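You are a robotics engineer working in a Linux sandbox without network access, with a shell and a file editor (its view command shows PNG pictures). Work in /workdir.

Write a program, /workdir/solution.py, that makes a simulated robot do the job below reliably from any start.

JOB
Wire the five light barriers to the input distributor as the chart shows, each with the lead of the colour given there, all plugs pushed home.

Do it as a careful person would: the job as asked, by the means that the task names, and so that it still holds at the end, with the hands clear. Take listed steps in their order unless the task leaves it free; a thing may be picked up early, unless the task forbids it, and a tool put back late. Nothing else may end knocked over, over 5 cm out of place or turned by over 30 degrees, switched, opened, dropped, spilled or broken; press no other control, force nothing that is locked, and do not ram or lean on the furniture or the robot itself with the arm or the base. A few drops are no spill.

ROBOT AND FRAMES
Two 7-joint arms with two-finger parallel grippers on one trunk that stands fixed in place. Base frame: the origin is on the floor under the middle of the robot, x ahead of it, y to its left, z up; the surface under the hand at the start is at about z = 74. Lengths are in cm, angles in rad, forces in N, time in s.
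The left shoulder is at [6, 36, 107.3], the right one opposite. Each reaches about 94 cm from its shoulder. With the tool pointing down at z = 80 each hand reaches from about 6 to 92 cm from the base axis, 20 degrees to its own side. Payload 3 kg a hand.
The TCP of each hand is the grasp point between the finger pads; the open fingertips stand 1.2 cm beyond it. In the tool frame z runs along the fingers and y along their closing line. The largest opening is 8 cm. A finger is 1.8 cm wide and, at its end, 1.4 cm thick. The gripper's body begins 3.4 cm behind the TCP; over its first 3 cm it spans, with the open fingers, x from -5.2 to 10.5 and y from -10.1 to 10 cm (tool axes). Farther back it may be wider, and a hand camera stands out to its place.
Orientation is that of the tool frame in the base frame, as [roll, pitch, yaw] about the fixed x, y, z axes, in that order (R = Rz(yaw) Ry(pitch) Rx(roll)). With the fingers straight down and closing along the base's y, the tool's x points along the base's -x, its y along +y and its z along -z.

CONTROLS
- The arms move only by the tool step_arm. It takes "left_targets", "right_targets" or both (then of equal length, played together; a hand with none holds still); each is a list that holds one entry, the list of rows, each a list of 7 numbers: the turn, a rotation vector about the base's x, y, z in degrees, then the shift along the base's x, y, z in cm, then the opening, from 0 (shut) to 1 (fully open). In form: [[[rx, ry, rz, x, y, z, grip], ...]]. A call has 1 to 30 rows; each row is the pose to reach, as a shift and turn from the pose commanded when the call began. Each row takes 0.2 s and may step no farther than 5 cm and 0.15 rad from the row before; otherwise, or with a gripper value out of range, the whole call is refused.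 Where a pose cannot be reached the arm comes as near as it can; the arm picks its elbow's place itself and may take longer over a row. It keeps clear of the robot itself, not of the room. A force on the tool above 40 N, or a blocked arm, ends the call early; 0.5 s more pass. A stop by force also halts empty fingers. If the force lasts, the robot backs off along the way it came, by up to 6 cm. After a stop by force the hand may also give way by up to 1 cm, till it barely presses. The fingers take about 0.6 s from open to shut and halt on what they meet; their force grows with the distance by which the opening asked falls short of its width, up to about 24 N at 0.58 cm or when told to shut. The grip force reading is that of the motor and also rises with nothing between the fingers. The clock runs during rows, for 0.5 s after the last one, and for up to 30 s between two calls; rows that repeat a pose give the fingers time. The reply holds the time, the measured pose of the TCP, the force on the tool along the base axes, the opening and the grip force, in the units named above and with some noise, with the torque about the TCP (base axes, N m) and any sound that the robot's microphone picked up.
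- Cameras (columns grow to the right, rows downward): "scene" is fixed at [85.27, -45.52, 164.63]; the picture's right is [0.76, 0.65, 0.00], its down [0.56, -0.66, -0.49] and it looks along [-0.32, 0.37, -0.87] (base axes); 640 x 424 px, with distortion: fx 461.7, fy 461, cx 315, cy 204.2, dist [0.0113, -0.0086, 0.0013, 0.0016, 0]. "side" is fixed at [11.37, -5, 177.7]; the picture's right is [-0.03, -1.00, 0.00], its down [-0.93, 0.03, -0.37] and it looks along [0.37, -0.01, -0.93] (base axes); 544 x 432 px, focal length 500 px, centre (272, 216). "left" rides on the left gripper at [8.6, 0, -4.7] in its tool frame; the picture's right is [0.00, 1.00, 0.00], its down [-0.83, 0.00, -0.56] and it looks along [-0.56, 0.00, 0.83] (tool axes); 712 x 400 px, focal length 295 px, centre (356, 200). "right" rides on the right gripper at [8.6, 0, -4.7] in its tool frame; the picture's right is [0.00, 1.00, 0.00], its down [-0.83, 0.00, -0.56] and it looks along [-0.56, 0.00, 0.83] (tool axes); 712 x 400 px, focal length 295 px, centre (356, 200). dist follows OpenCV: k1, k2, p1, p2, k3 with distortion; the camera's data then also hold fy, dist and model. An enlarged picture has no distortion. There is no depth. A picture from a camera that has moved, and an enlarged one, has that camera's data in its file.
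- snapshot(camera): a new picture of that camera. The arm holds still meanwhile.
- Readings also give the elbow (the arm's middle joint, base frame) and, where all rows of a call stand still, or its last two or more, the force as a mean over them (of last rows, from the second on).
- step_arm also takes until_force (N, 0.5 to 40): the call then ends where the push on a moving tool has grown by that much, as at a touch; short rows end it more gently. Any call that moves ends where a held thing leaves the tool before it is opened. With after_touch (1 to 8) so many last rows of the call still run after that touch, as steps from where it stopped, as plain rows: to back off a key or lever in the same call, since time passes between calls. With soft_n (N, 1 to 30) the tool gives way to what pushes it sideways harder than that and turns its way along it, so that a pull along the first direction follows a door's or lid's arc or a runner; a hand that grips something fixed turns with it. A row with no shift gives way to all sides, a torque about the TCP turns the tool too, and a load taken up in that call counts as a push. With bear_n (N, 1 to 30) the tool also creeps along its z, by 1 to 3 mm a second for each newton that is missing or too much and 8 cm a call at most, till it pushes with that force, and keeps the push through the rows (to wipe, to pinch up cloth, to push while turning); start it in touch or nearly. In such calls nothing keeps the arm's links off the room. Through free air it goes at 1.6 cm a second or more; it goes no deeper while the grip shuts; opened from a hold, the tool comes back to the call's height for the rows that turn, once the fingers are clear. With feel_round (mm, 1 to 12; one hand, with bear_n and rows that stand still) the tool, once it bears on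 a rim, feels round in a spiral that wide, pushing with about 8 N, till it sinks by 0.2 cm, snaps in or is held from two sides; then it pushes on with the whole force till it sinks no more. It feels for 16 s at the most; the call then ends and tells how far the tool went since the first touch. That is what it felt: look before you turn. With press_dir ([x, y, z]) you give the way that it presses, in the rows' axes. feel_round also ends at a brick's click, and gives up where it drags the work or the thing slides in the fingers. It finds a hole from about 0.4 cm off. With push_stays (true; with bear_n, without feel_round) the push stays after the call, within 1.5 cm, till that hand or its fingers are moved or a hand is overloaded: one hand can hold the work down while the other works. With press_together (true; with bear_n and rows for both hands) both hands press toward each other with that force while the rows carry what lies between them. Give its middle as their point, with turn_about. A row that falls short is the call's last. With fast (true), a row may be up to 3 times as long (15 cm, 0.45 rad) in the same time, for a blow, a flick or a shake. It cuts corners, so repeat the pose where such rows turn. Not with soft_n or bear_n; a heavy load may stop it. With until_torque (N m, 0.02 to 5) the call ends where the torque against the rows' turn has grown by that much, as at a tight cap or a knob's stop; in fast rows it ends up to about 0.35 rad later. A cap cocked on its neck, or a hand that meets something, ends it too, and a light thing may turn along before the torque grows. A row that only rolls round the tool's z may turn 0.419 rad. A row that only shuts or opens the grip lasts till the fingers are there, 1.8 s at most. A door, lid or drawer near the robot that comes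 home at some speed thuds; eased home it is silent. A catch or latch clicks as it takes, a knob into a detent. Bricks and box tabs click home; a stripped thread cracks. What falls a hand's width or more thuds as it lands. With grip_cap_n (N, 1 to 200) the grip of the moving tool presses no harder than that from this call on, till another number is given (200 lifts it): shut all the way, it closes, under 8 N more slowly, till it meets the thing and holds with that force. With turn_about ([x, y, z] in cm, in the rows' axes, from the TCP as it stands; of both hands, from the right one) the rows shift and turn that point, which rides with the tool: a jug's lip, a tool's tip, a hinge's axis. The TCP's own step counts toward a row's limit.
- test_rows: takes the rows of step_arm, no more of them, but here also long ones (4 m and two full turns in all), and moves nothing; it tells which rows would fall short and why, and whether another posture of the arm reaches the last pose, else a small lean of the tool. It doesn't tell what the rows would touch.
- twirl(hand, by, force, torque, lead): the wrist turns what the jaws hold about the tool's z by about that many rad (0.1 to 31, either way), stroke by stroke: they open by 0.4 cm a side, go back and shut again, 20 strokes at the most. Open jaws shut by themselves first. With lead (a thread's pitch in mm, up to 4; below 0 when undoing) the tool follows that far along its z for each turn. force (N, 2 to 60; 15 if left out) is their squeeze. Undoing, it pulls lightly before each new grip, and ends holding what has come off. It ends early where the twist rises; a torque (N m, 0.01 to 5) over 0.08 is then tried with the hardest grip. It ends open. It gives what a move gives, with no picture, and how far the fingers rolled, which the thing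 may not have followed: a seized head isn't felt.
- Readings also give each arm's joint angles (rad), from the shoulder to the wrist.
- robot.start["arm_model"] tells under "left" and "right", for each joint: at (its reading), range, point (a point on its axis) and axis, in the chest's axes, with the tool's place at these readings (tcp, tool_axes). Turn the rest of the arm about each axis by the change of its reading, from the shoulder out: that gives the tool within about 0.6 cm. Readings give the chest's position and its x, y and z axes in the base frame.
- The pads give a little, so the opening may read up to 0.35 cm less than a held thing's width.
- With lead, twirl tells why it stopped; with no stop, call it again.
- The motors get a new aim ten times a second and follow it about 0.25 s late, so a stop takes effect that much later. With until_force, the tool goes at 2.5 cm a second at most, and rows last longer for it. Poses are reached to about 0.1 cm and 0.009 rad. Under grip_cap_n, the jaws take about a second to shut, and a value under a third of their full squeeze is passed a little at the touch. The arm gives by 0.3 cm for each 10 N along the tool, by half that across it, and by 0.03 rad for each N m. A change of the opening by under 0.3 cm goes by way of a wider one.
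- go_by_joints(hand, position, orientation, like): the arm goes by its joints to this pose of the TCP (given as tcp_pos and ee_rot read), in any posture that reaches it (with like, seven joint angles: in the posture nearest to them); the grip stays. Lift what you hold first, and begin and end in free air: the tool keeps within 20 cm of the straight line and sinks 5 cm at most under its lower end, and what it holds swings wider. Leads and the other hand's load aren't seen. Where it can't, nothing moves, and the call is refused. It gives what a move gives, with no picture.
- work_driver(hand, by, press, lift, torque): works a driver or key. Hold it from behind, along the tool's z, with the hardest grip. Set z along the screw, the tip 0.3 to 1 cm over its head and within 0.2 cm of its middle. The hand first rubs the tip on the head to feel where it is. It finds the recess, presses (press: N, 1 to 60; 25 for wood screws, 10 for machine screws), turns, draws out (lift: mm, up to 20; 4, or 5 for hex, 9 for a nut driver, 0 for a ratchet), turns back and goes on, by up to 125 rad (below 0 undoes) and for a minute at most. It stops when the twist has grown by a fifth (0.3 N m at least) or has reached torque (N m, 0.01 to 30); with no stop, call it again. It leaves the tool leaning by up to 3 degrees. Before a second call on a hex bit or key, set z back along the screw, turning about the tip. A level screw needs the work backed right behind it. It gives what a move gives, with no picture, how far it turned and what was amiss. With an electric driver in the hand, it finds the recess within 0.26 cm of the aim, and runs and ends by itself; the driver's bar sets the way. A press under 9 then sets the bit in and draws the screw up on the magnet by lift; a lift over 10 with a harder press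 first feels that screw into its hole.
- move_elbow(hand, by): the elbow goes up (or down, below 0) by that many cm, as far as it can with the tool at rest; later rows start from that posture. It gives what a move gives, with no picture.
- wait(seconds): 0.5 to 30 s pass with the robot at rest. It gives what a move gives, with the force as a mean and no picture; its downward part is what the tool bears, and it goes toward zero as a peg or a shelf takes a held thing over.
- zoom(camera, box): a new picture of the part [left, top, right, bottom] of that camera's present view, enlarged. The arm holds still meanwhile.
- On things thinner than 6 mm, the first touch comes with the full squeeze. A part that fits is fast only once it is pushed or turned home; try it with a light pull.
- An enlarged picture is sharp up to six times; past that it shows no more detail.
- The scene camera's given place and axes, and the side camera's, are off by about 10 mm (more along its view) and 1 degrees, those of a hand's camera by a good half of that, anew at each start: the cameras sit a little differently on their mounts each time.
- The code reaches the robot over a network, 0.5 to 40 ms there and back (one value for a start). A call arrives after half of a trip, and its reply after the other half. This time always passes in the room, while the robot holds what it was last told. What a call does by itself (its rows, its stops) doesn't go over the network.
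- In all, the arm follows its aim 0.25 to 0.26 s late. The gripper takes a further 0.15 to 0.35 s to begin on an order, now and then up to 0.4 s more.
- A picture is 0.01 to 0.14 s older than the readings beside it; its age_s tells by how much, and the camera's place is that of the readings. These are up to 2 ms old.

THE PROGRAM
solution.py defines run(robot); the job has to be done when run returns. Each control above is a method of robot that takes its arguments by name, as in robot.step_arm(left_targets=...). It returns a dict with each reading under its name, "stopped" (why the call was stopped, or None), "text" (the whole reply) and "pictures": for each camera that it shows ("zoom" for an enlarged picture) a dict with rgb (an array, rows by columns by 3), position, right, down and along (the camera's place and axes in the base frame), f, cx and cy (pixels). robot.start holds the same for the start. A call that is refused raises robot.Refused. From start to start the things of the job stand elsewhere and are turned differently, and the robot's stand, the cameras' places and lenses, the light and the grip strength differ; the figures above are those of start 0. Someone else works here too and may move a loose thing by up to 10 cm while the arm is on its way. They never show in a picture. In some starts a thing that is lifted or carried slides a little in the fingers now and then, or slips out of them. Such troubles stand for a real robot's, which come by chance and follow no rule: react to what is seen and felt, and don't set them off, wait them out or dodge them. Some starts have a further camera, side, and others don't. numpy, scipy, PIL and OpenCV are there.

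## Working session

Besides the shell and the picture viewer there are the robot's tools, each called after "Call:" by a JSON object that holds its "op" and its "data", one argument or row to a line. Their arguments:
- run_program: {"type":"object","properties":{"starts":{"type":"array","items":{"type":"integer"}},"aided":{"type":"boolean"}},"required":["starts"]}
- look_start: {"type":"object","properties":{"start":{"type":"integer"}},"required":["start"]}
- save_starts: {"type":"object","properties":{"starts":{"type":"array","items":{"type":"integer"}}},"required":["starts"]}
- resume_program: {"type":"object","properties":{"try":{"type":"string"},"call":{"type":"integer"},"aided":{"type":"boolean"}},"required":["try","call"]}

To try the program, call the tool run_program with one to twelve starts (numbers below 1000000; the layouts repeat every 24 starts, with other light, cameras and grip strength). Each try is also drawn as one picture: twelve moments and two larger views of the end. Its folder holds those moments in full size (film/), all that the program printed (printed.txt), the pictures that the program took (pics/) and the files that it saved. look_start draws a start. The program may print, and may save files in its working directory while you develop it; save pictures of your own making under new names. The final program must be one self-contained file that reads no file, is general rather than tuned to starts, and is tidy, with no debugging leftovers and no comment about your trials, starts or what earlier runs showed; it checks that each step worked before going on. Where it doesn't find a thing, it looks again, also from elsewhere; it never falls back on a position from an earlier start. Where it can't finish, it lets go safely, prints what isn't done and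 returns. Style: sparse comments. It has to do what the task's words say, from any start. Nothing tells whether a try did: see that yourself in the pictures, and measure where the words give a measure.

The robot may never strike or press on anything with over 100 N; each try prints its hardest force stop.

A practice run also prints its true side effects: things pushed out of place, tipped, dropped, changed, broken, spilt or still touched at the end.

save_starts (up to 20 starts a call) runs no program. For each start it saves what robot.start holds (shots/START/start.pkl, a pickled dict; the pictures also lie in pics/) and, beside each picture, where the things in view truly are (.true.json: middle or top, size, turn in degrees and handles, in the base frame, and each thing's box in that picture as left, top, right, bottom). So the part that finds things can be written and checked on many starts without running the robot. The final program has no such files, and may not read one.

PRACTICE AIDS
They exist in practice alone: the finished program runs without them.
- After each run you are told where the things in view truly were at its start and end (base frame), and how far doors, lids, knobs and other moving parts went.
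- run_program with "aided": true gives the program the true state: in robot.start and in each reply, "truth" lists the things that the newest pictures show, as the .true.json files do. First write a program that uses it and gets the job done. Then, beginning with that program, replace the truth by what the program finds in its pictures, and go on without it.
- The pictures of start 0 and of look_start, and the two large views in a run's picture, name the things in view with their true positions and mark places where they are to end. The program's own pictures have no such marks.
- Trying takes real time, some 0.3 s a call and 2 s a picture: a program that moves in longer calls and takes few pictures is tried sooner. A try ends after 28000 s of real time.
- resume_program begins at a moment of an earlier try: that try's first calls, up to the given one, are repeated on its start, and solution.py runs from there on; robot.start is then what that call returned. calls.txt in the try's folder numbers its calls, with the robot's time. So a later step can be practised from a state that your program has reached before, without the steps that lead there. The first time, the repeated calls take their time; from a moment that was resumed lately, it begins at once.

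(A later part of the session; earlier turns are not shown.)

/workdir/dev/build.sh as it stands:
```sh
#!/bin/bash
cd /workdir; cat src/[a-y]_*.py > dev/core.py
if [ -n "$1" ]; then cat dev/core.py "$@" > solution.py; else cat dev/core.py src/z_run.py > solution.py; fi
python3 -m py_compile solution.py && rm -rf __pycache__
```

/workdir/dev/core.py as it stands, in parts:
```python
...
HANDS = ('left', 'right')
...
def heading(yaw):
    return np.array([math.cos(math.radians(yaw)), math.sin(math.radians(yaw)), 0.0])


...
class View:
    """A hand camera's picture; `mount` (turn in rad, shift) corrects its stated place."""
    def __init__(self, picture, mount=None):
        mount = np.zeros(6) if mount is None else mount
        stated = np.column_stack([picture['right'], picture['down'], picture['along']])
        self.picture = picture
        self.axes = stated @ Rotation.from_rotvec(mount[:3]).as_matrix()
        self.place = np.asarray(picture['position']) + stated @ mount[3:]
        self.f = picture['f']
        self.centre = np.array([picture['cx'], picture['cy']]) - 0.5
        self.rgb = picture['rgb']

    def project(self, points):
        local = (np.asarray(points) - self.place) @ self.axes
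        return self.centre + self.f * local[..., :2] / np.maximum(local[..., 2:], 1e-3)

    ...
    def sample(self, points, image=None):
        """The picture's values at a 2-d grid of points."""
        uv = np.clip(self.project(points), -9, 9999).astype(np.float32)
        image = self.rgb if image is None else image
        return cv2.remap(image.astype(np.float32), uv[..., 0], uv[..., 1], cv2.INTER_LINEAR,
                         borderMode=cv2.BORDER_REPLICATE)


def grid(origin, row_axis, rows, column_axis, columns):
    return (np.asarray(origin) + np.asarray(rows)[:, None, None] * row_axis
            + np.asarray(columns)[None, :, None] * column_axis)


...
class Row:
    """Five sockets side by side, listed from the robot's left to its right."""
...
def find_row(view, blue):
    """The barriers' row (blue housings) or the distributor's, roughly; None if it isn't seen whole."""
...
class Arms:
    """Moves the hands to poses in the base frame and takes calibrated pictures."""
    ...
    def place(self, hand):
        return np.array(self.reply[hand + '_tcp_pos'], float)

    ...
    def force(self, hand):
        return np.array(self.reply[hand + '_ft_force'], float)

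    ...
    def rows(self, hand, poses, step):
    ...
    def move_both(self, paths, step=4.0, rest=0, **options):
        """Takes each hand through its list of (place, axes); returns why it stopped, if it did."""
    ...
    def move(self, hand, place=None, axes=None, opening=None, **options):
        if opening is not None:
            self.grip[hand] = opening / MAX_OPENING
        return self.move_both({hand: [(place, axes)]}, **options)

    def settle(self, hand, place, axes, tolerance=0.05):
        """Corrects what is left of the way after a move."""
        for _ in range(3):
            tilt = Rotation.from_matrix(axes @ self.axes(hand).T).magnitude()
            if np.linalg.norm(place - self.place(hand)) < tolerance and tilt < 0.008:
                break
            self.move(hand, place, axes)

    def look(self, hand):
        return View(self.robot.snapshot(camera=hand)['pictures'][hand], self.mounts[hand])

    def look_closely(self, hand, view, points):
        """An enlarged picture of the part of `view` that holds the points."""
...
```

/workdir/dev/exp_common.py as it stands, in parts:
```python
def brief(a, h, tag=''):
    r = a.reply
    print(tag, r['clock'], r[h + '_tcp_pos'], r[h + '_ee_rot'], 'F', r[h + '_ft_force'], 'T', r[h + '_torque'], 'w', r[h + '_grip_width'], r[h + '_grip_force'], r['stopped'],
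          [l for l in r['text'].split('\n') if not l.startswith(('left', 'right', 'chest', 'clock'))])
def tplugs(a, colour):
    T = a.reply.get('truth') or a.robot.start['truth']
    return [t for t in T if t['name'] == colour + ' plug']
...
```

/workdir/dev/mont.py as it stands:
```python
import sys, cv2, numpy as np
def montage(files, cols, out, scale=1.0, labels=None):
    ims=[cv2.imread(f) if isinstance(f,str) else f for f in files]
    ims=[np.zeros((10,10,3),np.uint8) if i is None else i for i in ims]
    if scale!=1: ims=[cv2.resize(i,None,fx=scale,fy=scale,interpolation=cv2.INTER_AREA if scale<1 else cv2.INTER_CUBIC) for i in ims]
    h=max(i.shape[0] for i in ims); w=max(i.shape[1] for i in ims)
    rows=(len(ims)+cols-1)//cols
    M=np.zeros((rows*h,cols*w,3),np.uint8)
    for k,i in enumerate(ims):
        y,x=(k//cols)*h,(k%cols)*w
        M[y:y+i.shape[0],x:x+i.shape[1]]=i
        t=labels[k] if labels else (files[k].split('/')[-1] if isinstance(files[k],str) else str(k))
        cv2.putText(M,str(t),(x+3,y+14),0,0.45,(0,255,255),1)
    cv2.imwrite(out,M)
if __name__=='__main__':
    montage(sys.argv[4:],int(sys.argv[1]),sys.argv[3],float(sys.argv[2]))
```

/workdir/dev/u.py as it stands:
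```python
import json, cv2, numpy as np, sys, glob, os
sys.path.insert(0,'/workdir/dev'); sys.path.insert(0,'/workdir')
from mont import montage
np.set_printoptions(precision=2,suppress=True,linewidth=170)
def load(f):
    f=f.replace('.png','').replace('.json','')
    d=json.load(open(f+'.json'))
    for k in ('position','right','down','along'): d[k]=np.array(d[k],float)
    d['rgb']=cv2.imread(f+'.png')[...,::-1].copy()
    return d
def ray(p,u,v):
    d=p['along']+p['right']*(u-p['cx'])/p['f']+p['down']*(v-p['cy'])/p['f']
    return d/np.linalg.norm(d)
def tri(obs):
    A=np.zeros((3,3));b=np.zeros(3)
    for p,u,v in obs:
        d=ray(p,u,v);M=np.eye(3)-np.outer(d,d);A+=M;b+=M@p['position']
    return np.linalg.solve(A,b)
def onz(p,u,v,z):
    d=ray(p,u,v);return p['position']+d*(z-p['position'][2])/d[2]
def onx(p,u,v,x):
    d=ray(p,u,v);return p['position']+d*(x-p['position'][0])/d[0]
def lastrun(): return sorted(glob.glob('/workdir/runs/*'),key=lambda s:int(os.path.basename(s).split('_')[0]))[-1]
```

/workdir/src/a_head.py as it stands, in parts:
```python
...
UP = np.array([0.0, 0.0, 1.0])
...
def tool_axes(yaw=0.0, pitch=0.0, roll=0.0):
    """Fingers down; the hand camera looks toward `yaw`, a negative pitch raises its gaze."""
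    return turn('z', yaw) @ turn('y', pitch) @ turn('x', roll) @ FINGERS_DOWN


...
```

```bash
cd /workdir; python3 - <<'E'
import sys,time; sys.path.insert(0,'dev')
from u import *
from core import *
M=np.array([*np.radians([-0.21,-0.23,0.35]),-0.65,0.29,-1.03])
v=View(load('runs/003_start0/pics/011_zoom'),M)
# ortho at plug axis height
c=np.array([49.5,24.9,74.75]); ax=heading(93); sd=heading(3)
s=np.arange(-4.5,3.5,0.01); t=np.arange(-1.2,1.2,0.01)
im=v.sample(grid(c,sd,t,ax,s)).astype(np.uint8)[...,::-1].copy()
for k in np.arange(-4,3.5,0.5):
    x=int((k+4.5)*100); cv2.line(im,(x,225),(x,240),(0,0,255),1); cv2.putText(im,str(k),(x-10,220),0,0.35,(0,0,0),1)
for k in np.arange(-1,1.1,0.25):
    y=int((k+1.2)*100); cv2.line(im,(0,y),(20,y),(0,0,255),1);cv2.line(im,(780,y),(800,y),(0,0,255),1)
im=cv2.resize(im,None,fx=1.78,fy=1.78)
a=cv2.imread('runs/006_start0/pics/039_zoom.png');b=cv2.imread('runs/006_start0/pics/045_zoom.png')
cv2.imwrite('view/a.png',np.vstack([im[:,:1424],np.hstack([a,b])]))
for f in ['038_left','039_zoom','044_left','045_zoom']:
    p=load('runs/006_start0/pics/'+f); print(p['position'],p['f'],p['cx'],p['cy'])
E
```

```text
[49.97 15.49 87.91] 294.6 356.0 200.0
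[49.96 15.49 87.93] 755.4 227.8 -76.9
[51.21 19.09 83.19] 294.6 356.0 200.0
[51.21 19.09 83.19] 879.5 333.6 -197.0
```

View /workdir/view/a.png

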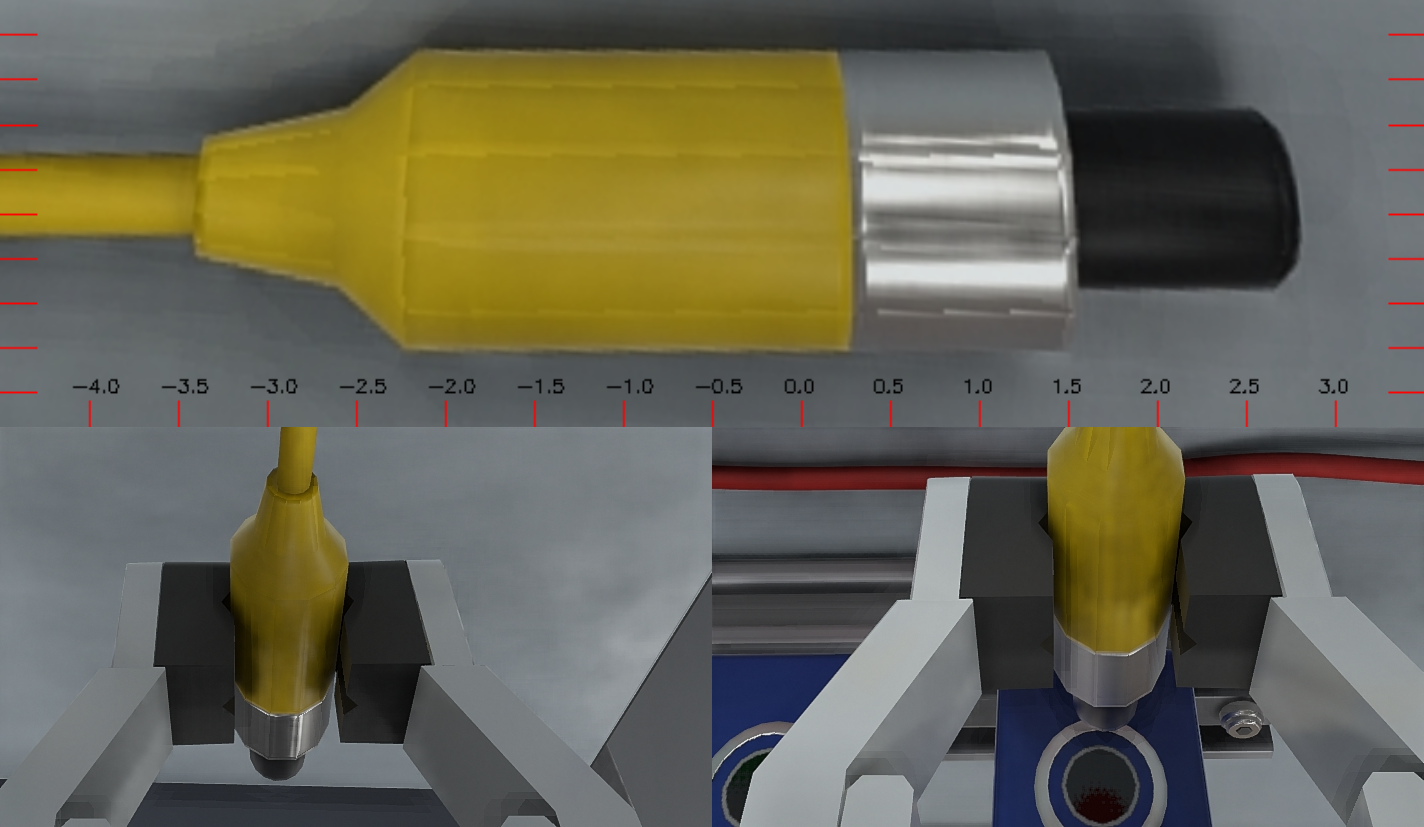

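```bash
cd /workdir; cat >> dev/u.py <<'E'
def tool_from_pic(p):
    A=np.column_stack([p['right'],p['down'],p['along']])
    a=np.radians(34.25)
    T=np.column_stack([[0,1,0],[-np.cos(a),0,-np.sin(a)],[-np.sin(a),0,np.cos(a)]])
    R=A@T.T
    return p['position']-R@np.array([8.6,0,-4.7]),R
PROFILE=[(0,0.35),(0.15,0.45),(1.2,0.45),(1.2,0.75),(2.4,0.75),(4.9,0.75),(5.3,0.45),(6.1,0.32)]
def draw_plug(v,im,tip,d,col=(0,0,255),sc=1):
    e1=np.cross(d,[0,0,1.]);e1/=np.linalg.norm(e1);e2=np.cross(d,e1)
    a=np.linspace(0,2*np.pi,60)
    for s,r in PROFILE:
        P=tip-s*d+r*(np.outer(np.cos(a),e1)+np.outer(np.sin(a),e2))
        cv2.polylines(im,[(((v.project(P)+0.5)*sc-0.5)*16).astype(np.int32)],True,col,1,cv2.LINE_AA,4)
E
python3 - <<'E'
import sys,time; sys.path.insert(0,'dev')
from u import *
from core import *
M=np.array([*np.radians([-0.21,-0.23,0.35]),-0.65,0.29,-1.03])
out=[]
for f in ['039_zoom','045_zoom','064_zoom']:
    p=load('runs/006_start0/pics/'+f); v=View(p,M); t,R=tool_from_pic(p); print(t)
    im=cv2.resize(p['rgb'][...,::-1],None,fx=2,fy=2,interpolation=cv2.INTER_CUBIC)
    draw_plug(v,im,t+R@[-3.35 if f<'06' else -1.4,0,0.55],R@[-1,0,0],sc=2)
    a=np.linspace(0,2*np.pi,60)
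    s=np.array([64.9,9.06,78.19])+2*4.991*heading(90.11)
    P=s+0.88*(np.outer(np.cos(a),[0,1,0])+np.outer(np.sin(a),[0,0,1]))
    cv2.polylines(im,[(v.project(P)*2).astype(np.int32)],True,(0,255,0),1)
    out.append(im[:,400:1000])
cv2.imwrite('view/a.png',np.hstack(out))
E
```

```text
[49.48 24.08 83.24]
[59.8  19.04 78.47]
[63.48 19.01 78.54]
```

View /workdir/view/a.png

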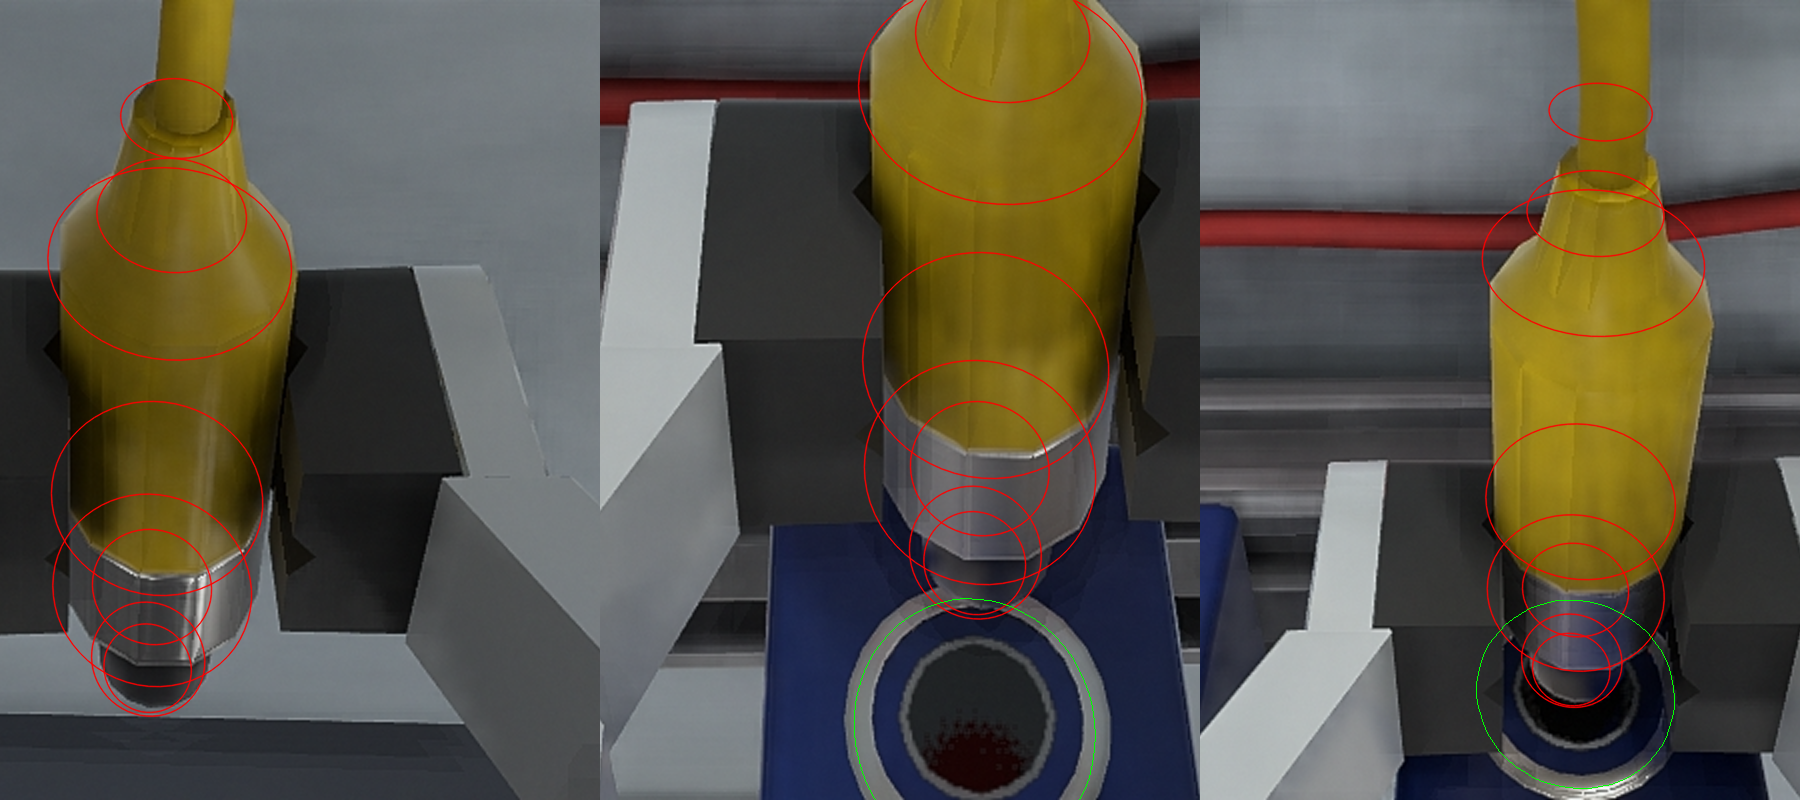

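```bash
cd /workdir; sed -n 36,44p runs/006_start0/calls.txt; cat > dev/e2.py <<'E'
def run(robot):
    np.set_printoptions(precision=2, suppress=True, linewidth=200)
    a = Arms(robot); h = 'left'; a.grip[h] = 0
    a.mounts[h] = np.array([*np.radians([-0.21,-0.23,0.35]),-0.65,0.29,-1.03])
    row = Row([64.9,9.06,78.19],0.11,4.991); s = row.sockets[0]; R = tool_axes(row.yaw)
    pre = s - 4.0 * row.inward + 0.57 * UP
    a.move(h, pre, R); a.settle(h, pre, R); brief(a, h, 'pre')
    for k in range(16):
        st = a.move(h, pre + (0.4 + 0.15 * k) * row.inward, R); brief(a, h, 'in')
        if abs(a.force(h)[0]) > 18 or st: break
    v = a.look(h); a.look_closely(h, v, s + np.array([[0, 3, 1], [-7, -3, 0]]))
    p = a.place(h)
    for k in range(12):
        st = a.move(h, p - (0.15 * k) * row.inward, R); brief(a, h, 'out')
    for off in ([0, 0.2, 0], [0, 0, 0.3], [0, -0.25, -0.25]):
        a.move(h, pre + off, R); a.settle(h, pre + off, R); brief(a, h, 'pre')
        v = a.look(h); a.look_closely(h, v, s + np.array([[0, 3, 1], [-7, -3, 0]]))
        a.move(h, pre + off + 1.0 * row.inward, R, until_force=2, step=0.2); brief(a, h, 'touch')
        a.move(h, rest=4, bear_n=15, feel_round=5, press_dir=row.inward.tolist()); brief(a, h, 'feel')
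        v = a.look(h); a.look_closely(h, v, s + np.array([[0, 3, 1], [-7, -3, 0]]))
        a.move(h, a.place(h) - 2 * row.inward, step=0.3); brief(a, h, 'back')
E
dev/build.sh dev/exp_common.py dev/e2.py
```

```text
36 32.2 s step_arm
37 33.1 s step_arm
38 33.9 s step_arm
39 33.9 s snapshot
40 34.0 s zoom
41 34.0 s snapshot
42 34.9 s step_arm
43 35.6 s step_arm
44 36.3 s step_arm
```

Call:
{"op": "resume_program", "data": {
  "try": "runs/006_start0",
  "call": 39,
  "aided": true
}}

```text
start 0: the program ran to its end; ended at 95 s after 63 calls; force stops 0; side effects: lb yellow lead a is still touched; picture: runs/007_start0/film.png
truly, at the start (base frame, cm): yellow lead middle [49.6, -2.3, 74.4]; yellow plug middle [49.5, 24.9, 74.7], turned 3.0 degrees; yellow plug middle [48.2, -29.6, 74.7], turned -178.0 degrees; green lead middle [60.8, -14.4, 74.3]; green plug middle [59.2, 13.2, 74.7], turned -3.0 degrees; green plug middle [63.3, -41.9, 74.7], turned -178.0 degrees; blue lead middle [40.1, -14.9, 74.3]; blue plug middle [39.7, 12.7, 74.7], turned 0.0 degrees; blue plug middle [40.2, -42.6, 74.7], turned -180.0 degrees; red lead middle [62.6, 4.7, 74.3]; red plug middle [62.8, 32.4, 74.7], turned 179.0 degrees; red plug middle [62.5, -22.9, 74.7], turned -3.0 degrees; black lead middle [50.2, -8.4, 74.3]; black plug middle [45.5, 18.7, 74.7], turned 9.0 degrees; black plug middle [53.8, -35.8, 74.7], turned -171.0 degrees; wiring chart middle [86.1, -2.7, 87.3], turned -91.0 degrees
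truly, at the end (base frame, cm): yellow lead middle [49.2, 0.0, 75.2]; yellow plug middle [61.7, 18.9, 78.3], turned -98.0 degrees; yellow plug middle [48.1, -27.1, 74.8], turned -180.0 degrees; green lead middle [60.8, -14.4, 74.3]; green plug middle [59.2, 13.2, 74.7], turned -3.0 degrees; green plug middle [63.3, -41.9, 74.7], turned -178.0 degrees; blue lead middle [40.1, -14.9, 74.3]; blue plug middle [39.7, 12.7, 74.7], turned 0.0 degrees; blue plug middle [40.2, -42.6, 74.7], turned -180.0 degrees; red lead middle [62.6, 4.7, 74.3]; red plug middle [62.8, 32.4, 74.7], turned 179.0 degrees; red plug middle [62.5, -22.9, 74.7], turned -3.0 degrees; black lead middle [50.2, -8.4, 74.3]; black plug middle [45.5, 18.7, 74.7], turned 9.0 degrees; black plug middle [53.8, -35.8, 74.7], turned -171.0 degrees; sticky notes middle [89.5, 25.0, 74.5], turned -102.0 degrees
d in row 5 (left hand): it sank and bears again, or is held from two sides; the commanded pose is now the measured one']
back 69.8 [60.98, 18.98, 78.82] [-3.14, -0.014, -3.142] F [-0.8, -0.8, -0.6] T [-0.01, -0.02, -0.02] w 1.39 24.2 None ['heard: pop']
pre 71.4 [60.92, 19.03, 79.04] [3.138, 0.005, -3.14] F [-0.6, -0.2, -0.2] T [-0.02, 0.01, 0.01] w 1.39 24.4 None []
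touch 73.2 [61.69, 18.92, 79.11] [-3.14, -0.001, -3.142] F [-0.9, -0.4, -0.9] T [-0.02, -0.04, 0.0] w 1.39 23.9 stopped in row 5 (left hand): the force on the tool changed by as much as was asked; the commanded pose now lies on the row's line, as far along as the tool got ["stopped in row 5 (left hand): the force on the tool changed by as much as was asked; the commanded pose now lies on the row's line, as far along as the tool got"]
feel 78.2 [62.97, 19.01, 78.87] [-3.142, -0.016, 3.142] F [-0.8, -0.2, -1.1] T [0.02, -0.02, 0.0] w 1.39 23.8 stopped in row 5 (left hand): it sank and bears again, or is held from two sides; the commanded pose is now the measured one ['the left tool went since the first touch: [1.28, 0.06, -0.25]', 'heard: snap', 'stopped in row 5 (left hand): it sank and bears again, or is held from two sides; the commanded pose is now the measured one']
back 80.2 [60.94, 19.07, 78.84] [3.14, -0.017, 3.14] F [0.2, -0.3, -0.3] T [-0.01, -0.04, 0.01] w 1.39 24.1 None ['heard: pop']
pre 83.2 [60.96, 18.81, 78.52] [-3.14, 0.007, -3.142] F [-1.0, 1.1, -0.6] T [0.01, -0.01, 0.01] w 1.39 23.8 None []
touch 85.0 [61.68, 18.78, 78.34] [3.136, -0.002, 3.141] F [-1.5, -0.4, 0.3] T [-0.05, 0.02, 0.0] w 1.39 24.0 stopped in row 5 (left hand): the force on the tool changed by as much as was asked; the commanded pose now lies on the row's line, as far along as the tool got ["stopped in row 5 (left hand): the force on the tool changed by as much as was asked; the commanded pose now lies on the row's line, as far along as the tool got"]
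feel 93.4 [62.98, 18.98, 78.83] [3.136, -0.019, -3.136] F [-0.7, 1.3, 0.0] T [0.0, -0.05, 0.02] w 1.39 24.0 stopped in row 5 (left hand): it sank and bears again, or is held from two sides; the commanded pose is now the measured one ['the left tool went since the first touch: [1.28, 0.2, 0.48]', 'heard: snap', 'stopped in row 5 (left hand): it sank and bears again, or is held from two sides; the commanded pose is now the measured one']
back 95.4 [61.02, 18.91, 78.85] [3.136, -0.019, -3.136] F [0.2, -0.3, 0.0] T [0.02, 0.01, -0.03] w 1.39 24.1 None ['heard: pop']
```

```bash
cd /workdir; d=$(ls -d runs/* | tail -1); head -32 $d/printed.txt | cut -c1-170;  python3 dev/mont.py 4 0.7 view/a.png $(ls $d/pics/*zoom.png | tail -7)
```

```text
pre 37.4 [60.85, 18.97, 78.7] [-3.14, 0.004, -3.138] F [0.0, -0.1, 0.1] T [-0.03, 0.02, 0.0] w 1.39 23.6 None []
in 38.1 [61.24, 19.09, 78.75] [-3.14, -0.011, -3.138] F [-0.1, -0.7, -0.3] T [0.02, -0.03, -0.03] w 1.39 23.7 None []
in 38.8 [61.49, 19.11, 78.77] [-3.14, 0.002, -3.138] F [0.8, -0.3, -0.4] T [0.01, 0.0, 0.0] w 1.39 23.7 None []
in 39.6 [61.64, 18.97, 78.76] [3.138, -0.002, 3.136] F [-0.3, 0.9, -0.2] T [0.05, 0.02, 0.03] w 1.39 24.3 None []
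in 40.3 [61.66, 19.09, 78.74] [3.14, 0.0, -3.134] F [0.0, -0.6, 0.3] T [0.0, -0.02, 0.01] w 1.39 23.9 None []
in 41.0 [61.83, 19.0, 78.75] [-3.14, 0.0, 3.14] F [-1.6, -0.8, -1.8] T [-0.01, 0.07, -0.02] w 1.39 24.2 None []
in 41.8 [61.95, 19.0, 78.72] [-3.14, 0.002, 3.14] F [-3.9, -1.1, -0.1] T [-0.02, -0.02, -0.02] w 1.39 23.7 None []
in 42.5 [62.18, 19.01, 78.76] [-3.14, -0.002, -3.138] F [-3.2, -2.6, -2.1] T [-0.06, 0.08, -0.06] w 1.39 23.5 None []
in 43.2 [62.33, 18.99, 78.74] [-3.14, 0.0, -3.138] F [-5.8, -2.3, 0.7] T [-0.03, 0.01, -0.08] w 1.39 23.9 None []
in 44.0 [62.36, 19.02, 78.74] [3.138, 0.0, 3.136] F [-8.1, -3.9, -0.5] T [-0.04, 0.08, -0.14] w 1.39 24.4 None []
in 44.7 [62.46, 19.0, 78.75] [3.138, -0.006, -3.135] F [-10.9, -3.2, 1.7] T [-0.01, 0.03, -0.11] w 1.39 23.5 None []
in 45.5 [62.87, 19.01, 78.75] [-3.136, 0.002, -3.14] F [-8.8, -6.4, 1.0] T [-0.01, 0.01, -0.12] w 1.39 24.0 None ['heard: snap']
in 46.2 [62.89, 19.0, 78.74] [-3.142, 0.002, -3.138] F [-11.2, -3.7, 0.3] T [-0.03, 0.04, -0.14] w 1.39 24.0 None []
in 46.9 [62.89, 19.01, 78.75] [3.14, 0.0, -3.138] F [-12.5, -5.9, 0.5] T [-0.02, 0.06, -0.12] w 1.39 24.2 None []
in 47.7 [62.97, 19.03, 78.71] [3.14, -0.014, 3.138] F [-21.5, -5.4, 1.5] T [-0.02, 0.1, -0.04] w 1.39 24.1 None []
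out 48.5 [62.98, 19.02, 78.69] [3.141, 0.002, -3.14] F [-19.9, -3.5, 1.7] T [0.01, 0.2, -0.06] w 1.39 24.5 None []
out 49.2 [62.98, 19.02, 78.68] [3.141, 0.004, -3.14] F [-16.6, -4.0, 0.9] T [0.0, 0.19, -0.1] w 1.39 24.0 None []
out 50.0 [62.98, 19.03, 78.68] [-3.14, 0.007, -3.14] F [-4.5, -5.6, -2.1] T [-0.04, 0.2, -0.17] w 1.39 23.7 None []
out 50.7 [62.94, 19.04, 78.78] [-3.136, 0.007, -3.14] F [8.0, -6.7, -6.4] T [-0.04, 0.09, -0.18] w 1.4 23.5 None []
out 51.5 [62.59, 19.05, 78.82] [-3.14, 0.005, -3.138] F [9.2, -6.5, -5.2] T [-0.06, 0.07, -0.23] w 1.39 23.9 None []
out 52.2 [61.93, 19.04, 78.83] [3.138, 0.003, -3.136] F [0.9, -4.9, -0.6] T [-0.05, -0.01, -0.18] w 1.39 23.7 None ['heard: pop']
out 52.9 [61.98, 19.05, 78.84] [3.138, -0.005, 3.14] F [-2.8, -2.9, 3.4] T [-0.02, -0.08, -0.09] w 1.39 24.0 None []
out 53.7 [61.98, 19.04, 78.8] [3.141, 0.002, -3.14] F [-1.8, -3.7, 4.5] T [-0.06, -0.1, -0.1] w 1.39 24.3 None []
out 54.4 [61.92, 19.05, 78.74] [3.141, 0.005, -3.14] F [0.7, -4.2, 4.7] T [-0.03, -0.19, -0.13] w 1.39 24.6 None []
out 55.1 [61.49, 19.29, 78.43] [-3.138, -0.009, -3.133] F [-0.1, 0.7, -0.3] T [-0.03, 0.0, -0.02] w 1.39 23.8 None []
out 55.9 [61.46, 19.04, 78.62] [3.14, -0.003, -3.14] F [-0.3, -1.4, -0.5] T [-0.02, -0.02, 0.01] w 1.39 24.5 None []
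out 56.6 [61.3, 19.03, 78.73] [3.14, -0.003, -3.14] F [-0.6, 0.2, -0.8] T [0.01, -0.02, -0.02] w 1.39 24.1 None []
pre 59.6 [60.87, 19.18, 78.75] [3.14, -0.003, -3.14] F [0.3, 0.6, 0.3] T [0.01, -0.02, -0.02] w 1.39 23.5 None []
touch 61.5 [61.67, 19.32, 78.79] [-3.137, 0.004, -3.14] F [-1.1, 0.9, 0.3] T [-0.03, -0.01, 0.04] w 1.39 24.1 stopped in row 6 (left hand): the force on the tool changed 
feel 67.7 [62.98, 18.99, 78.82] [-3.14, -0.014, -3.142] F [-2.2, -0.4, -0.3] T [0.0, -0.06, 0.0] w 1.39 24.0 stopped in row 5 (left hand): it sank and bears again, or is 
back 69.8 [60.98, 18.98, 78.82] [-3.14, -0.014, -3.142] F [-0.8, -0.8, -0.6] T [-0.01, -0.02, -0.02] w 1.39 24.2 None ['heard: pop']
pre 71.4 [60.92, 19.03, 79.04] [3.138, 0.005, -3.14] F [-0.6, -0.2, -0.2] T [-0.02, 0.01, 0.01] w 1.39 24.4 None []
```

View /workdir/view/a.png

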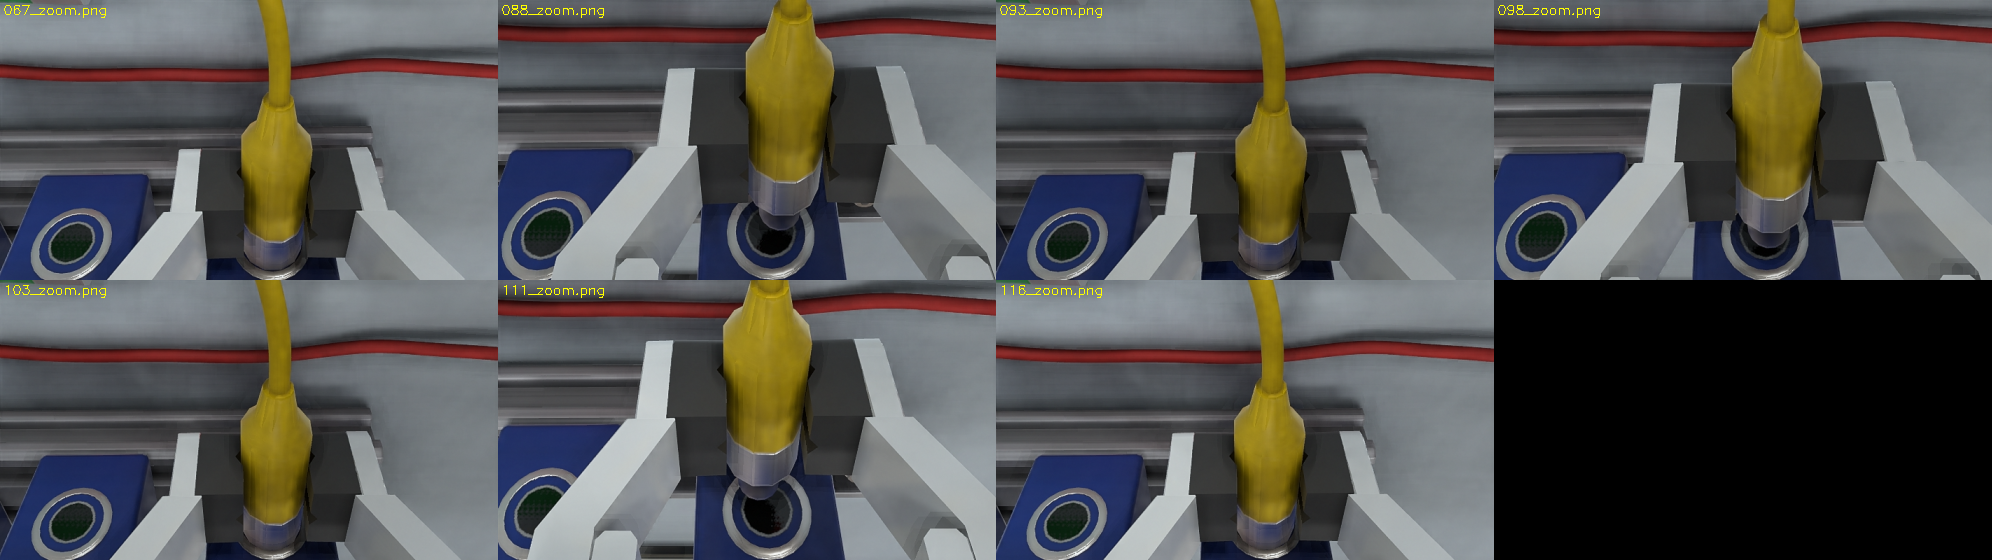

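```bash
cd /workdir; python3 - <<'E'
import sys,time,pickle; sys.path.insert(0,'dev')
from u import *
from core import *
res={}
for i in range(24):
    d=pickle.load(open(f'shots/{i}/start.pkl','rb'))
    T=json.load(open(f'shots/{i}/pics/000_scene.true.json'))['things']
    C=[]
    for h in HANDS:
        v=View(d['pictures'][h])
        for blue in (True,False):
            r=find_row(v,blue)
            if r is not None: C.append(r.centre[:2]+[0,-13.0 if blue else 14.5])
    if not C: print(i,'none'); continue
    c=np.mean(C,0)
    P=[(t['name'][:3],round(c[0]-t['centre'][0],1),round(t['centre'][1]-c[1],1)) for t in T if 'plug' in t['name']]
    print(i,len(C),c.round(1),' '.join(f"{n}({a:.0f},{b:.0f}){'*' if abs(b)<29.3 else ''}" for n,a,b in P if a<11), '| far',max(p[1] for p in P),'lat',min(p[2] for p in P),max(p[2] for p in P))
E
cat > dev/e3.py <<'E'
def run(robot):
    np.set_printoptions(precision=2, suppress=True, linewidth=200)
    a = Arms(robot); h = 'left'
    a.move(h, [55, 20, 100], tool_axes())
    def test(p, yaw, pitch=0):
        poses = [([p[0], p[1], 90], tool_axes(yaw / 2, pitch)), ([p[0], p[1], 88], tool_axes(yaw, pitch)), (p, None)]
        r = robot.test_rows(left_targets=[[[float(v) for v in r] for r in a.rows(h, poses, 400)][::4] + [[float(v) for v in a.rows(h, poses, 400)[-1]]]])
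        print(p, yaw, pitch, {k: v for k, v in r.items() if k not in ('truth', 'text')} if yaw == 100 else '', r['text'][:420])
    for yaw in (100, 115, 130, 150): test([55, 8, 75.3], yaw)
    for yaw in (115, 130): test([72, 8, 75.3], yaw)
    for x, pitch in ((76, 0), (78, 0), (78, -6), (80, -12)): test([x, -1, 78.7], 0, pitch)
    test([28, 20, 100], 90); test([55, 0, 75.3], -170)
E
dev/build.sh dev/exp_common.py dev/e3.py
```

```text
0 1 [65.1 -4.5] gre(6,18)* gre(2,-37) red(2,37) red(3,-18)* | far 25.4 lat -38.1 36.9
1 4 [79.9 -4.1] yel(6,-36) gre(7,34) gre(8,-21)* | far 26.1 lat -38.1 34.4
2 3 [75.7  0.8] gre(6,33) gre(6,-22)* bla(11,-28)* | far 27.1 lat -41.1 34.8
3 3 [74.6  0. ] gre(10,18)* gre(4,-36) red(5,27)* | far 23.1 lat -38.3 28.5
4 2 [74.3 -4. ] yel(10,39) yel(0,-16)* gre(0,28)* gre(6,-27)* | far 24.1 lat -36.5 39.0
5 3 [74.6  0.9] yel(9,17)* yel(10,-38) gre(5,32) gre(8,-23)* red(5,-28)* | far 25.8 lat -38.3 34.7
6 3 [65.5 -4.2] yel(5,-18)* gre(7,16)* gre(9,-39) | far 27.3 lat -38.8 36.6
7 3 [74.1  1. ] gre(4,22)* blu(10,-21)* red(1,14)* red(6,-41) | far 23.8 lat -40.7 33.4
8 3 [75.7  0.5] gre(2,23)* gre(4,-32) red(7,36) red(3,-20)* bla(10,-29) | far 22.1 lat -32.2 36.2
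9 4 [70.2 -9. ] gre(6,16)* gre(4,-40) red(10,14)* | far 26.3 lat -40.1 25.9
10 4 [75.4  1.1] gre(10,16)* gre(10,-40) red(4,26)* | far 24.4 lat -39.8 35.1
11 2 [75.1 -4. ] yel(10,36) gre(4,24)* gre(3,-32) red(10,16)* red(8,-40) | far 25.8 lat -40.1 36.2
12 3 [80.4 -3. ] gre(7,15)* gre(6,-40) red(2,-39) | far 26.1 lat -40.3 32.0
13 3 [64.9  1.3] gre(-0,31) gre(9,-22)* red(5,18)* red(4,-37) | far 23.5 lat -37.4 34.2
14 4 [69.7 -9.1] yel(3,16)* yel(8,-39) gre(1,34) gre(5,-21)* red(5,26)* bla(10,26)* | far 23.3 lat -39.2 34.0
15 3 [81.1 -8.2] yel(4,-17)* gre(8,15)* bla(11,36) | far 26.6 lat -39.7 36.4
16 2 [74.3 -3.8] gre(11,34) gre(2,-20)* red(-0,-35) bla(5,25)* bla(8,-30) | far 25.8 lat -34.9 34.1
17 2 [75.4  0.9] gre(8,31) red(7,-34) | far 25.9 lat -36.5 37.7
18 4 [75.4  1.5] gre(5,29)* gre(5,-27)* red(10,-27)* | far 26.1 lat -34.7 31.5
19 4 [80.3 -3.4] gre(6,24)* gre(2,-31) | far 25.9 lat -40.5 31.6
20 4 [75.   0.9] yel(2,-16)* gre(9,34) gre(4,-21)* red(-1,-32) | far 25.8 lat -34.0 34.4
21 4 [69.9  1. ] gre(4,30) gre(7,-24)* red(5,20)* red(5,-36) | far 26.1 lat -36.2 37.8
22 4 [75.4  0.7] gre(2,32) gre(8,-23)* red(9,-37) | far 26.1 lat -38.2 32.2
23 3 [75.6  1.4] gre(3,20)* gre(5,-35) red(1,33) red(2,-18)* | far 27.6 lat -35.4 33.2
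```

Call:
{"op": "run_program", "data": {
  "starts": [1]
}}

```text
start 1: the program ran to its end; ended at 2 s after 13 calls; force stops 0; side effects: none; picture: runs/008_start1/film.png
truly, at the start (base frame, cm): yellow lead middle [67.9, -13.0, 74.4]; yellow plug middle [62.3, 14.0, 74.7], turned 6.0 degrees; yellow plug middle [73.4, -40.1, 74.7], turned -169.0 degrees; green lead middle [72.7, 2.6, 74.3]; green plug middle [73.0, 30.3, 74.7], turned -1.0 degrees; green plug middle [72.1, -25.0, 74.7], turned 179.0 degrees; blue lead middle [54.0, -10.4, 74.3]; blue plug middle [53.8, 17.2, 74.7], turned 0.0 degrees; blue plug middle [53.8, -38.1, 74.7], turned -180.0 degrees; red lead middle [67.9, -14.9, 74.3]; red plug middle [68.8, 12.3, 74.7], turned 7.0 degrees; red plug middle [66.7, -42.2, 74.7], turned 179.0 degrees; black lead middle [59.5, -4.1, 74.3]; black plug middle [57.8, 23.5, 74.7], turned 3.0 degrees; black plug middle [60.9, -31.7, 74.7], turned -177.0 degrees
truly, at the end (base frame, cm): yellow lead middle [67.9, -13.0, 74.4]; yellow plug middle [62.3, 14.0, 74.7], turned 6.0 degrees; yellow plug middle [73.4, -40.1, 74.7], turned -169.0 degrees; green lead middle [72.7, 2.6, 74.3]; green plug middle [73.0, 30.3, 74.7], turned -1.0 degrees; green plug middle [72.1, -25.0, 74.7], turned 179.0 degrees; blue lead middle [54.0, -10.4, 74.3]; blue plug middle [53.8, 17.2, 74.7], turned 0.0 degrees; blue plug middle [53.8, -38.1, 74.7], turned -180.0 degrees; red lead middle [67.9, -14.9, 74.3]; red plug middle [68.8, 12.3, 74.7], turned 7.0 degrees; red plug middle [66.7, -42.2, 74.7], turned 179.0 degrees; black lead middle [59.5, -4.1, 74.3]; black plug middle [57.8, 23.5, 74.7], turned 3.0 degrees; black plug middle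 [60.9, -31.7, 74.7], turned -177.0 degrees
[55, 8, 75.3] 100 0 {'stopped': None, 'every row is in reach': '', 'pictures': {}} every row is in reach
[55, 8, 75.3] 115 0  every row is in reach
[55, 8, 75.3] 130 0  every row is in reach
[55, 8, 75.3] 150 0  left hand would fall short: row 6, 7 (row 6: joint 7 at its end (1 is at the shoulder); short by 8.9 cm and 0.279 rad; another posture of the arm reaches the last pose)
[72, 8, 75.3] 115 0  every row is in reach
[72, 8, 75.3] 130 0  left hand would fall short: row 6 (row 6: joint 7 at its end (1 is at the shoulder); short by 3.8 cm and 0.035 rad; another posture of the arm reaches the last pose)
[76, -1, 78.7] 0 0  every row is in reach
[78, -1, 78.7] 0 0  left hand would fall short: row 2 (row 2: the arm is stretched; short by 1.9 cm and 0.0 rad; no clear posture reaches the last pose from here; it does with the tool turned by [0.0, -0.524, 0.0] rad about the base axes)
[78, -1, 78.7] 0 -6  every row is in reach
[80, -1, 78.7] 0 -12  every row is in reach
[28, 20, 100] 90 0  every row is in reach
[55, 0, 75.3] -170 0  every row is in reach
```

```bash
cd /workdir; cat > dev/e4.py <<'E'
def run(robot):
    np.set_printoptions(precision=2, suppress=True, linewidth=200)
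    a = Arms(robot)
    h = 'right'; R = tool_axes()
    a.move_both({'left': [([58, 30, 95], tool_axes(45))], 'right': [([57, -14, 90], R)]})
    for z in (78.7, 78.2, 77.4, 76.0):
        a.move(h, [58.5, -14, z], R, opening=2)
        st = a.move(h, [63.6, -14, z], R, until_force=3, step=0.5); print('probe', z, a.place(h), bool(st))
        a.move(h, [58.5, -14, z], R)
    a.move(h, [45, -28, 108], tool_axes(0, 10), opening=8)
    h = 'left'
    R = tool_axes(89); P = np.array([62.8, 31.8, 74.75])
    a.move(h, P + 8 * UP, R, opening=3)
    a.move(h, P + 1.5 * UP, R); a.move(h, P + 0.55 * UP, R); a.move(h, opening=0, rest=1); brief(a, h, 'shut')
    a.move(h, P + [0, -2, 8], R)
    B = np.array([62.5, -22.9, 74.7])
    for ang, rad, z in [(15, 50, 92), (30, 47, 100), (45, 46, 100), (45, 52, 100), (45, 58, 100), (45, 62, 100)]:
        p = B + rad * heading(90 + ang); p[2] = z
        a.move(h, p, tool_axes(89), step=3); a.robot.snapshot(camera='side'); a.reply = a.robot.wait(seconds=0.5)
        print(p, a.force(h), [(t['centre'], t['yaw'], t['tilt']) for t in tplugs(a, 'red') + tplugs(a, 'green')])
    a.look('right')
    s = np.array([64.9, 4.07, 78.19])
    a.move(h, s + [-14, 6, 8], tool_axes(30), step=3)
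    a.move(h, s + [-5, 0, 0.55], tool_axes(0), step=3)
    a.look('right'); a.robot.snapshot(camera='side'); a.reply = a.robot.wait(seconds=0.5)
    print([(t['centre'], t['yaw'], t['tilt']) for t in tplugs(a, 'red') + tplugs(a, 'green')])
E
dev/build.sh dev/exp_common.py dev/e4.py
```

```text
(no output)
```

Call:
{"op": "run_program", "data": {
  "starts": [0],
  "aided": true
}}

```text
start 0: the program ran to its end; ended at 48 s after 43 calls; force stops 0; side effects: lb red lead a is still touched; picture: runs/009_start0/film.png
truly, at the start (base frame, cm): yellow lead middle [49.6, -2.3, 74.4]; yellow plug middle [49.5, 24.9, 74.7], turned 3.0 degrees; yellow plug middle [48.2, -29.6, 74.7], turned -178.0 degrees; green lead middle [60.8, -14.4, 74.3]; green plug middle [59.2, 13.2, 74.7], turned -3.0 degrees; green plug middle [63.3, -41.9, 74.7], turned -178.0 degrees; blue lead middle [40.1, -14.9, 74.3]; blue plug middle [39.7, 12.7, 74.7], turned 0.0 degrees; blue plug middle [40.2, -42.6, 74.7], turned -180.0 degrees; red lead middle [62.6, 4.7, 74.3]; red plug middle [62.8, 32.4, 74.7], turned 179.0 degrees; red plug middle [62.5, -22.9, 74.7], turned -3.0 degrees; black lead middle [50.2, -8.4, 74.3]; black plug middle [45.5, 18.7, 74.7], turned 9.0 degrees; black plug middle [53.8, -35.8, 74.7], turned -171.0 degrees; wiring chart middle [86.1, -2.7, 87.3], turned -91.0 degrees
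truly, at the end (base frame, cm): yellow lead middle [49.4, -2.3, 74.4]; yellow plug middle [49.5, 24.9, 74.7], turned 3.0 degrees; yellow plug middle [48.2, -29.7, 74.7], turned -177.0 degrees; green lead middle [59.9, -14.3, 74.3]; green plug middle [59.4, 13.2, 74.8], turned -3.0 degrees; green plug middle [63.6, -41.5, 74.8], turned 10.0 degrees; blue lead middle [40.2, -14.9, 74.3]; blue plug middle [39.9, 12.7, 74.8], turned -180.0 degrees; blue plug middle [40.4, -42.6, 74.8], turned -180.0 degrees; red lead middle [42.3, 0.4, 75.2]; red plug middle [60.4, 4.0, 78.2], turned 90.0 degrees; red plug middle [51.9, -11.9, 74.8], turned -121.0 degrees; black lead middle [49.8, -8.5, 74.3]; black plug middle [45.5, 18.7, 74.7], turned 9.0 degrees; black plug middle [53.8, -35.8, 74.7], turned -171.0 degrees; wiring chart middle [86.1, -2.7, 87.3], turned -91.0 degrees
probe 78.7 [ 63.52 -13.98  78.75] False
probe 78.2 [ 63.22 -13.92  78.22] True
probe 77.4 [ 63.17 -13.89  77.5 ] True
probe 76.0 [ 59.78 -13.95  75.84] True
shut 27.1 [62.73, 31.81, 75.27] [3.141, 0.005, -1.588] F [-0.1, 1.0, 0.5] T [-0.01, 0.03, -0.01] w 1.38 24.0 None []
[49.56 25.4  92.  ] [0.1 0.9 0.3] [([49.6, 26.0, 91.7], -179.0, 90), ([62.5, -22.6, 74.8], -173.0, 90), ([59.3, 13.2, 74.8], -3.0, 90), ([63.3, -41.9, 74.7], -178.0, 90)]
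[ 39.   17.8 100. ] [-0.2 -0.6 -0.4] [([39.1, 18.4, 99.4], -180.0, 90), ([62.5, -21.9, 74.8], -156.0, 90), ([59.3, 13.2, 74.8], -3.0, 90), ([63.3, -41.9, 74.7], -178.0, 90)]
[ 29.97   9.63 100.  ] [ 0.  -0.5 -0.1] [([29.9, 10.4, 99.4], -180.0, 90), ([61.3, -20.2, 74.8], -105.0, 89), ([59.4, 13.2, 74.8], -3.0, 90), ([63.6, -41.5, 74.8], -170.0, 90)]
[ 25.73  13.87 100.  ] [ 0.8 -0.2 -1.1] [([25.9, 14.5, 99.5], 180.0, 90), ([56.7, -16.1, 74.8], -129.0, 91), ([59.4, 13.2, 74.8], -3.0, 90), ([63.6, -41.5, 74.8], -170.0, 90)]
[ 21.49  18.11 100.  ] [ 0.4  1.  -0.4] [([21.3, 18.7, 99.4], 180.0, 90), ([51.9, -11.9, 74.8], -121.0, 90), ([59.4, 13.2, 74.8], -3.0, 90), ([63.6, -41.5, 74.8], 10.0, 90)]
[ 18.66  20.94 100.  ] [-0.6  0.2  0.3] [([19.5, 20.6, 99.6], 180.0, 90), ([51.9, -12.0, 74.8], -121.0, 90), ([59.4, 13.2, 74.8], -3.0, 90), ([63.6, -41.5, 74.8], 10.0, 90)]
[([60.4, 4.0, 78.2], 90.0, 90), ([51.9, -11.9, 74.8], -121.0, 90), ([59.4, 13.2, 74.8], -3.0, 90), ([63.6, -41.5, 74.8], 10.0, 90)]
```

```bash
cd /workdir; d=$(ls -d runs/* | tail -1); python3 dev/mont.py 3 0.8 view/a.png $(ls $d/pics/*.png | grep -v 000_)
```

```text
(no output)
```

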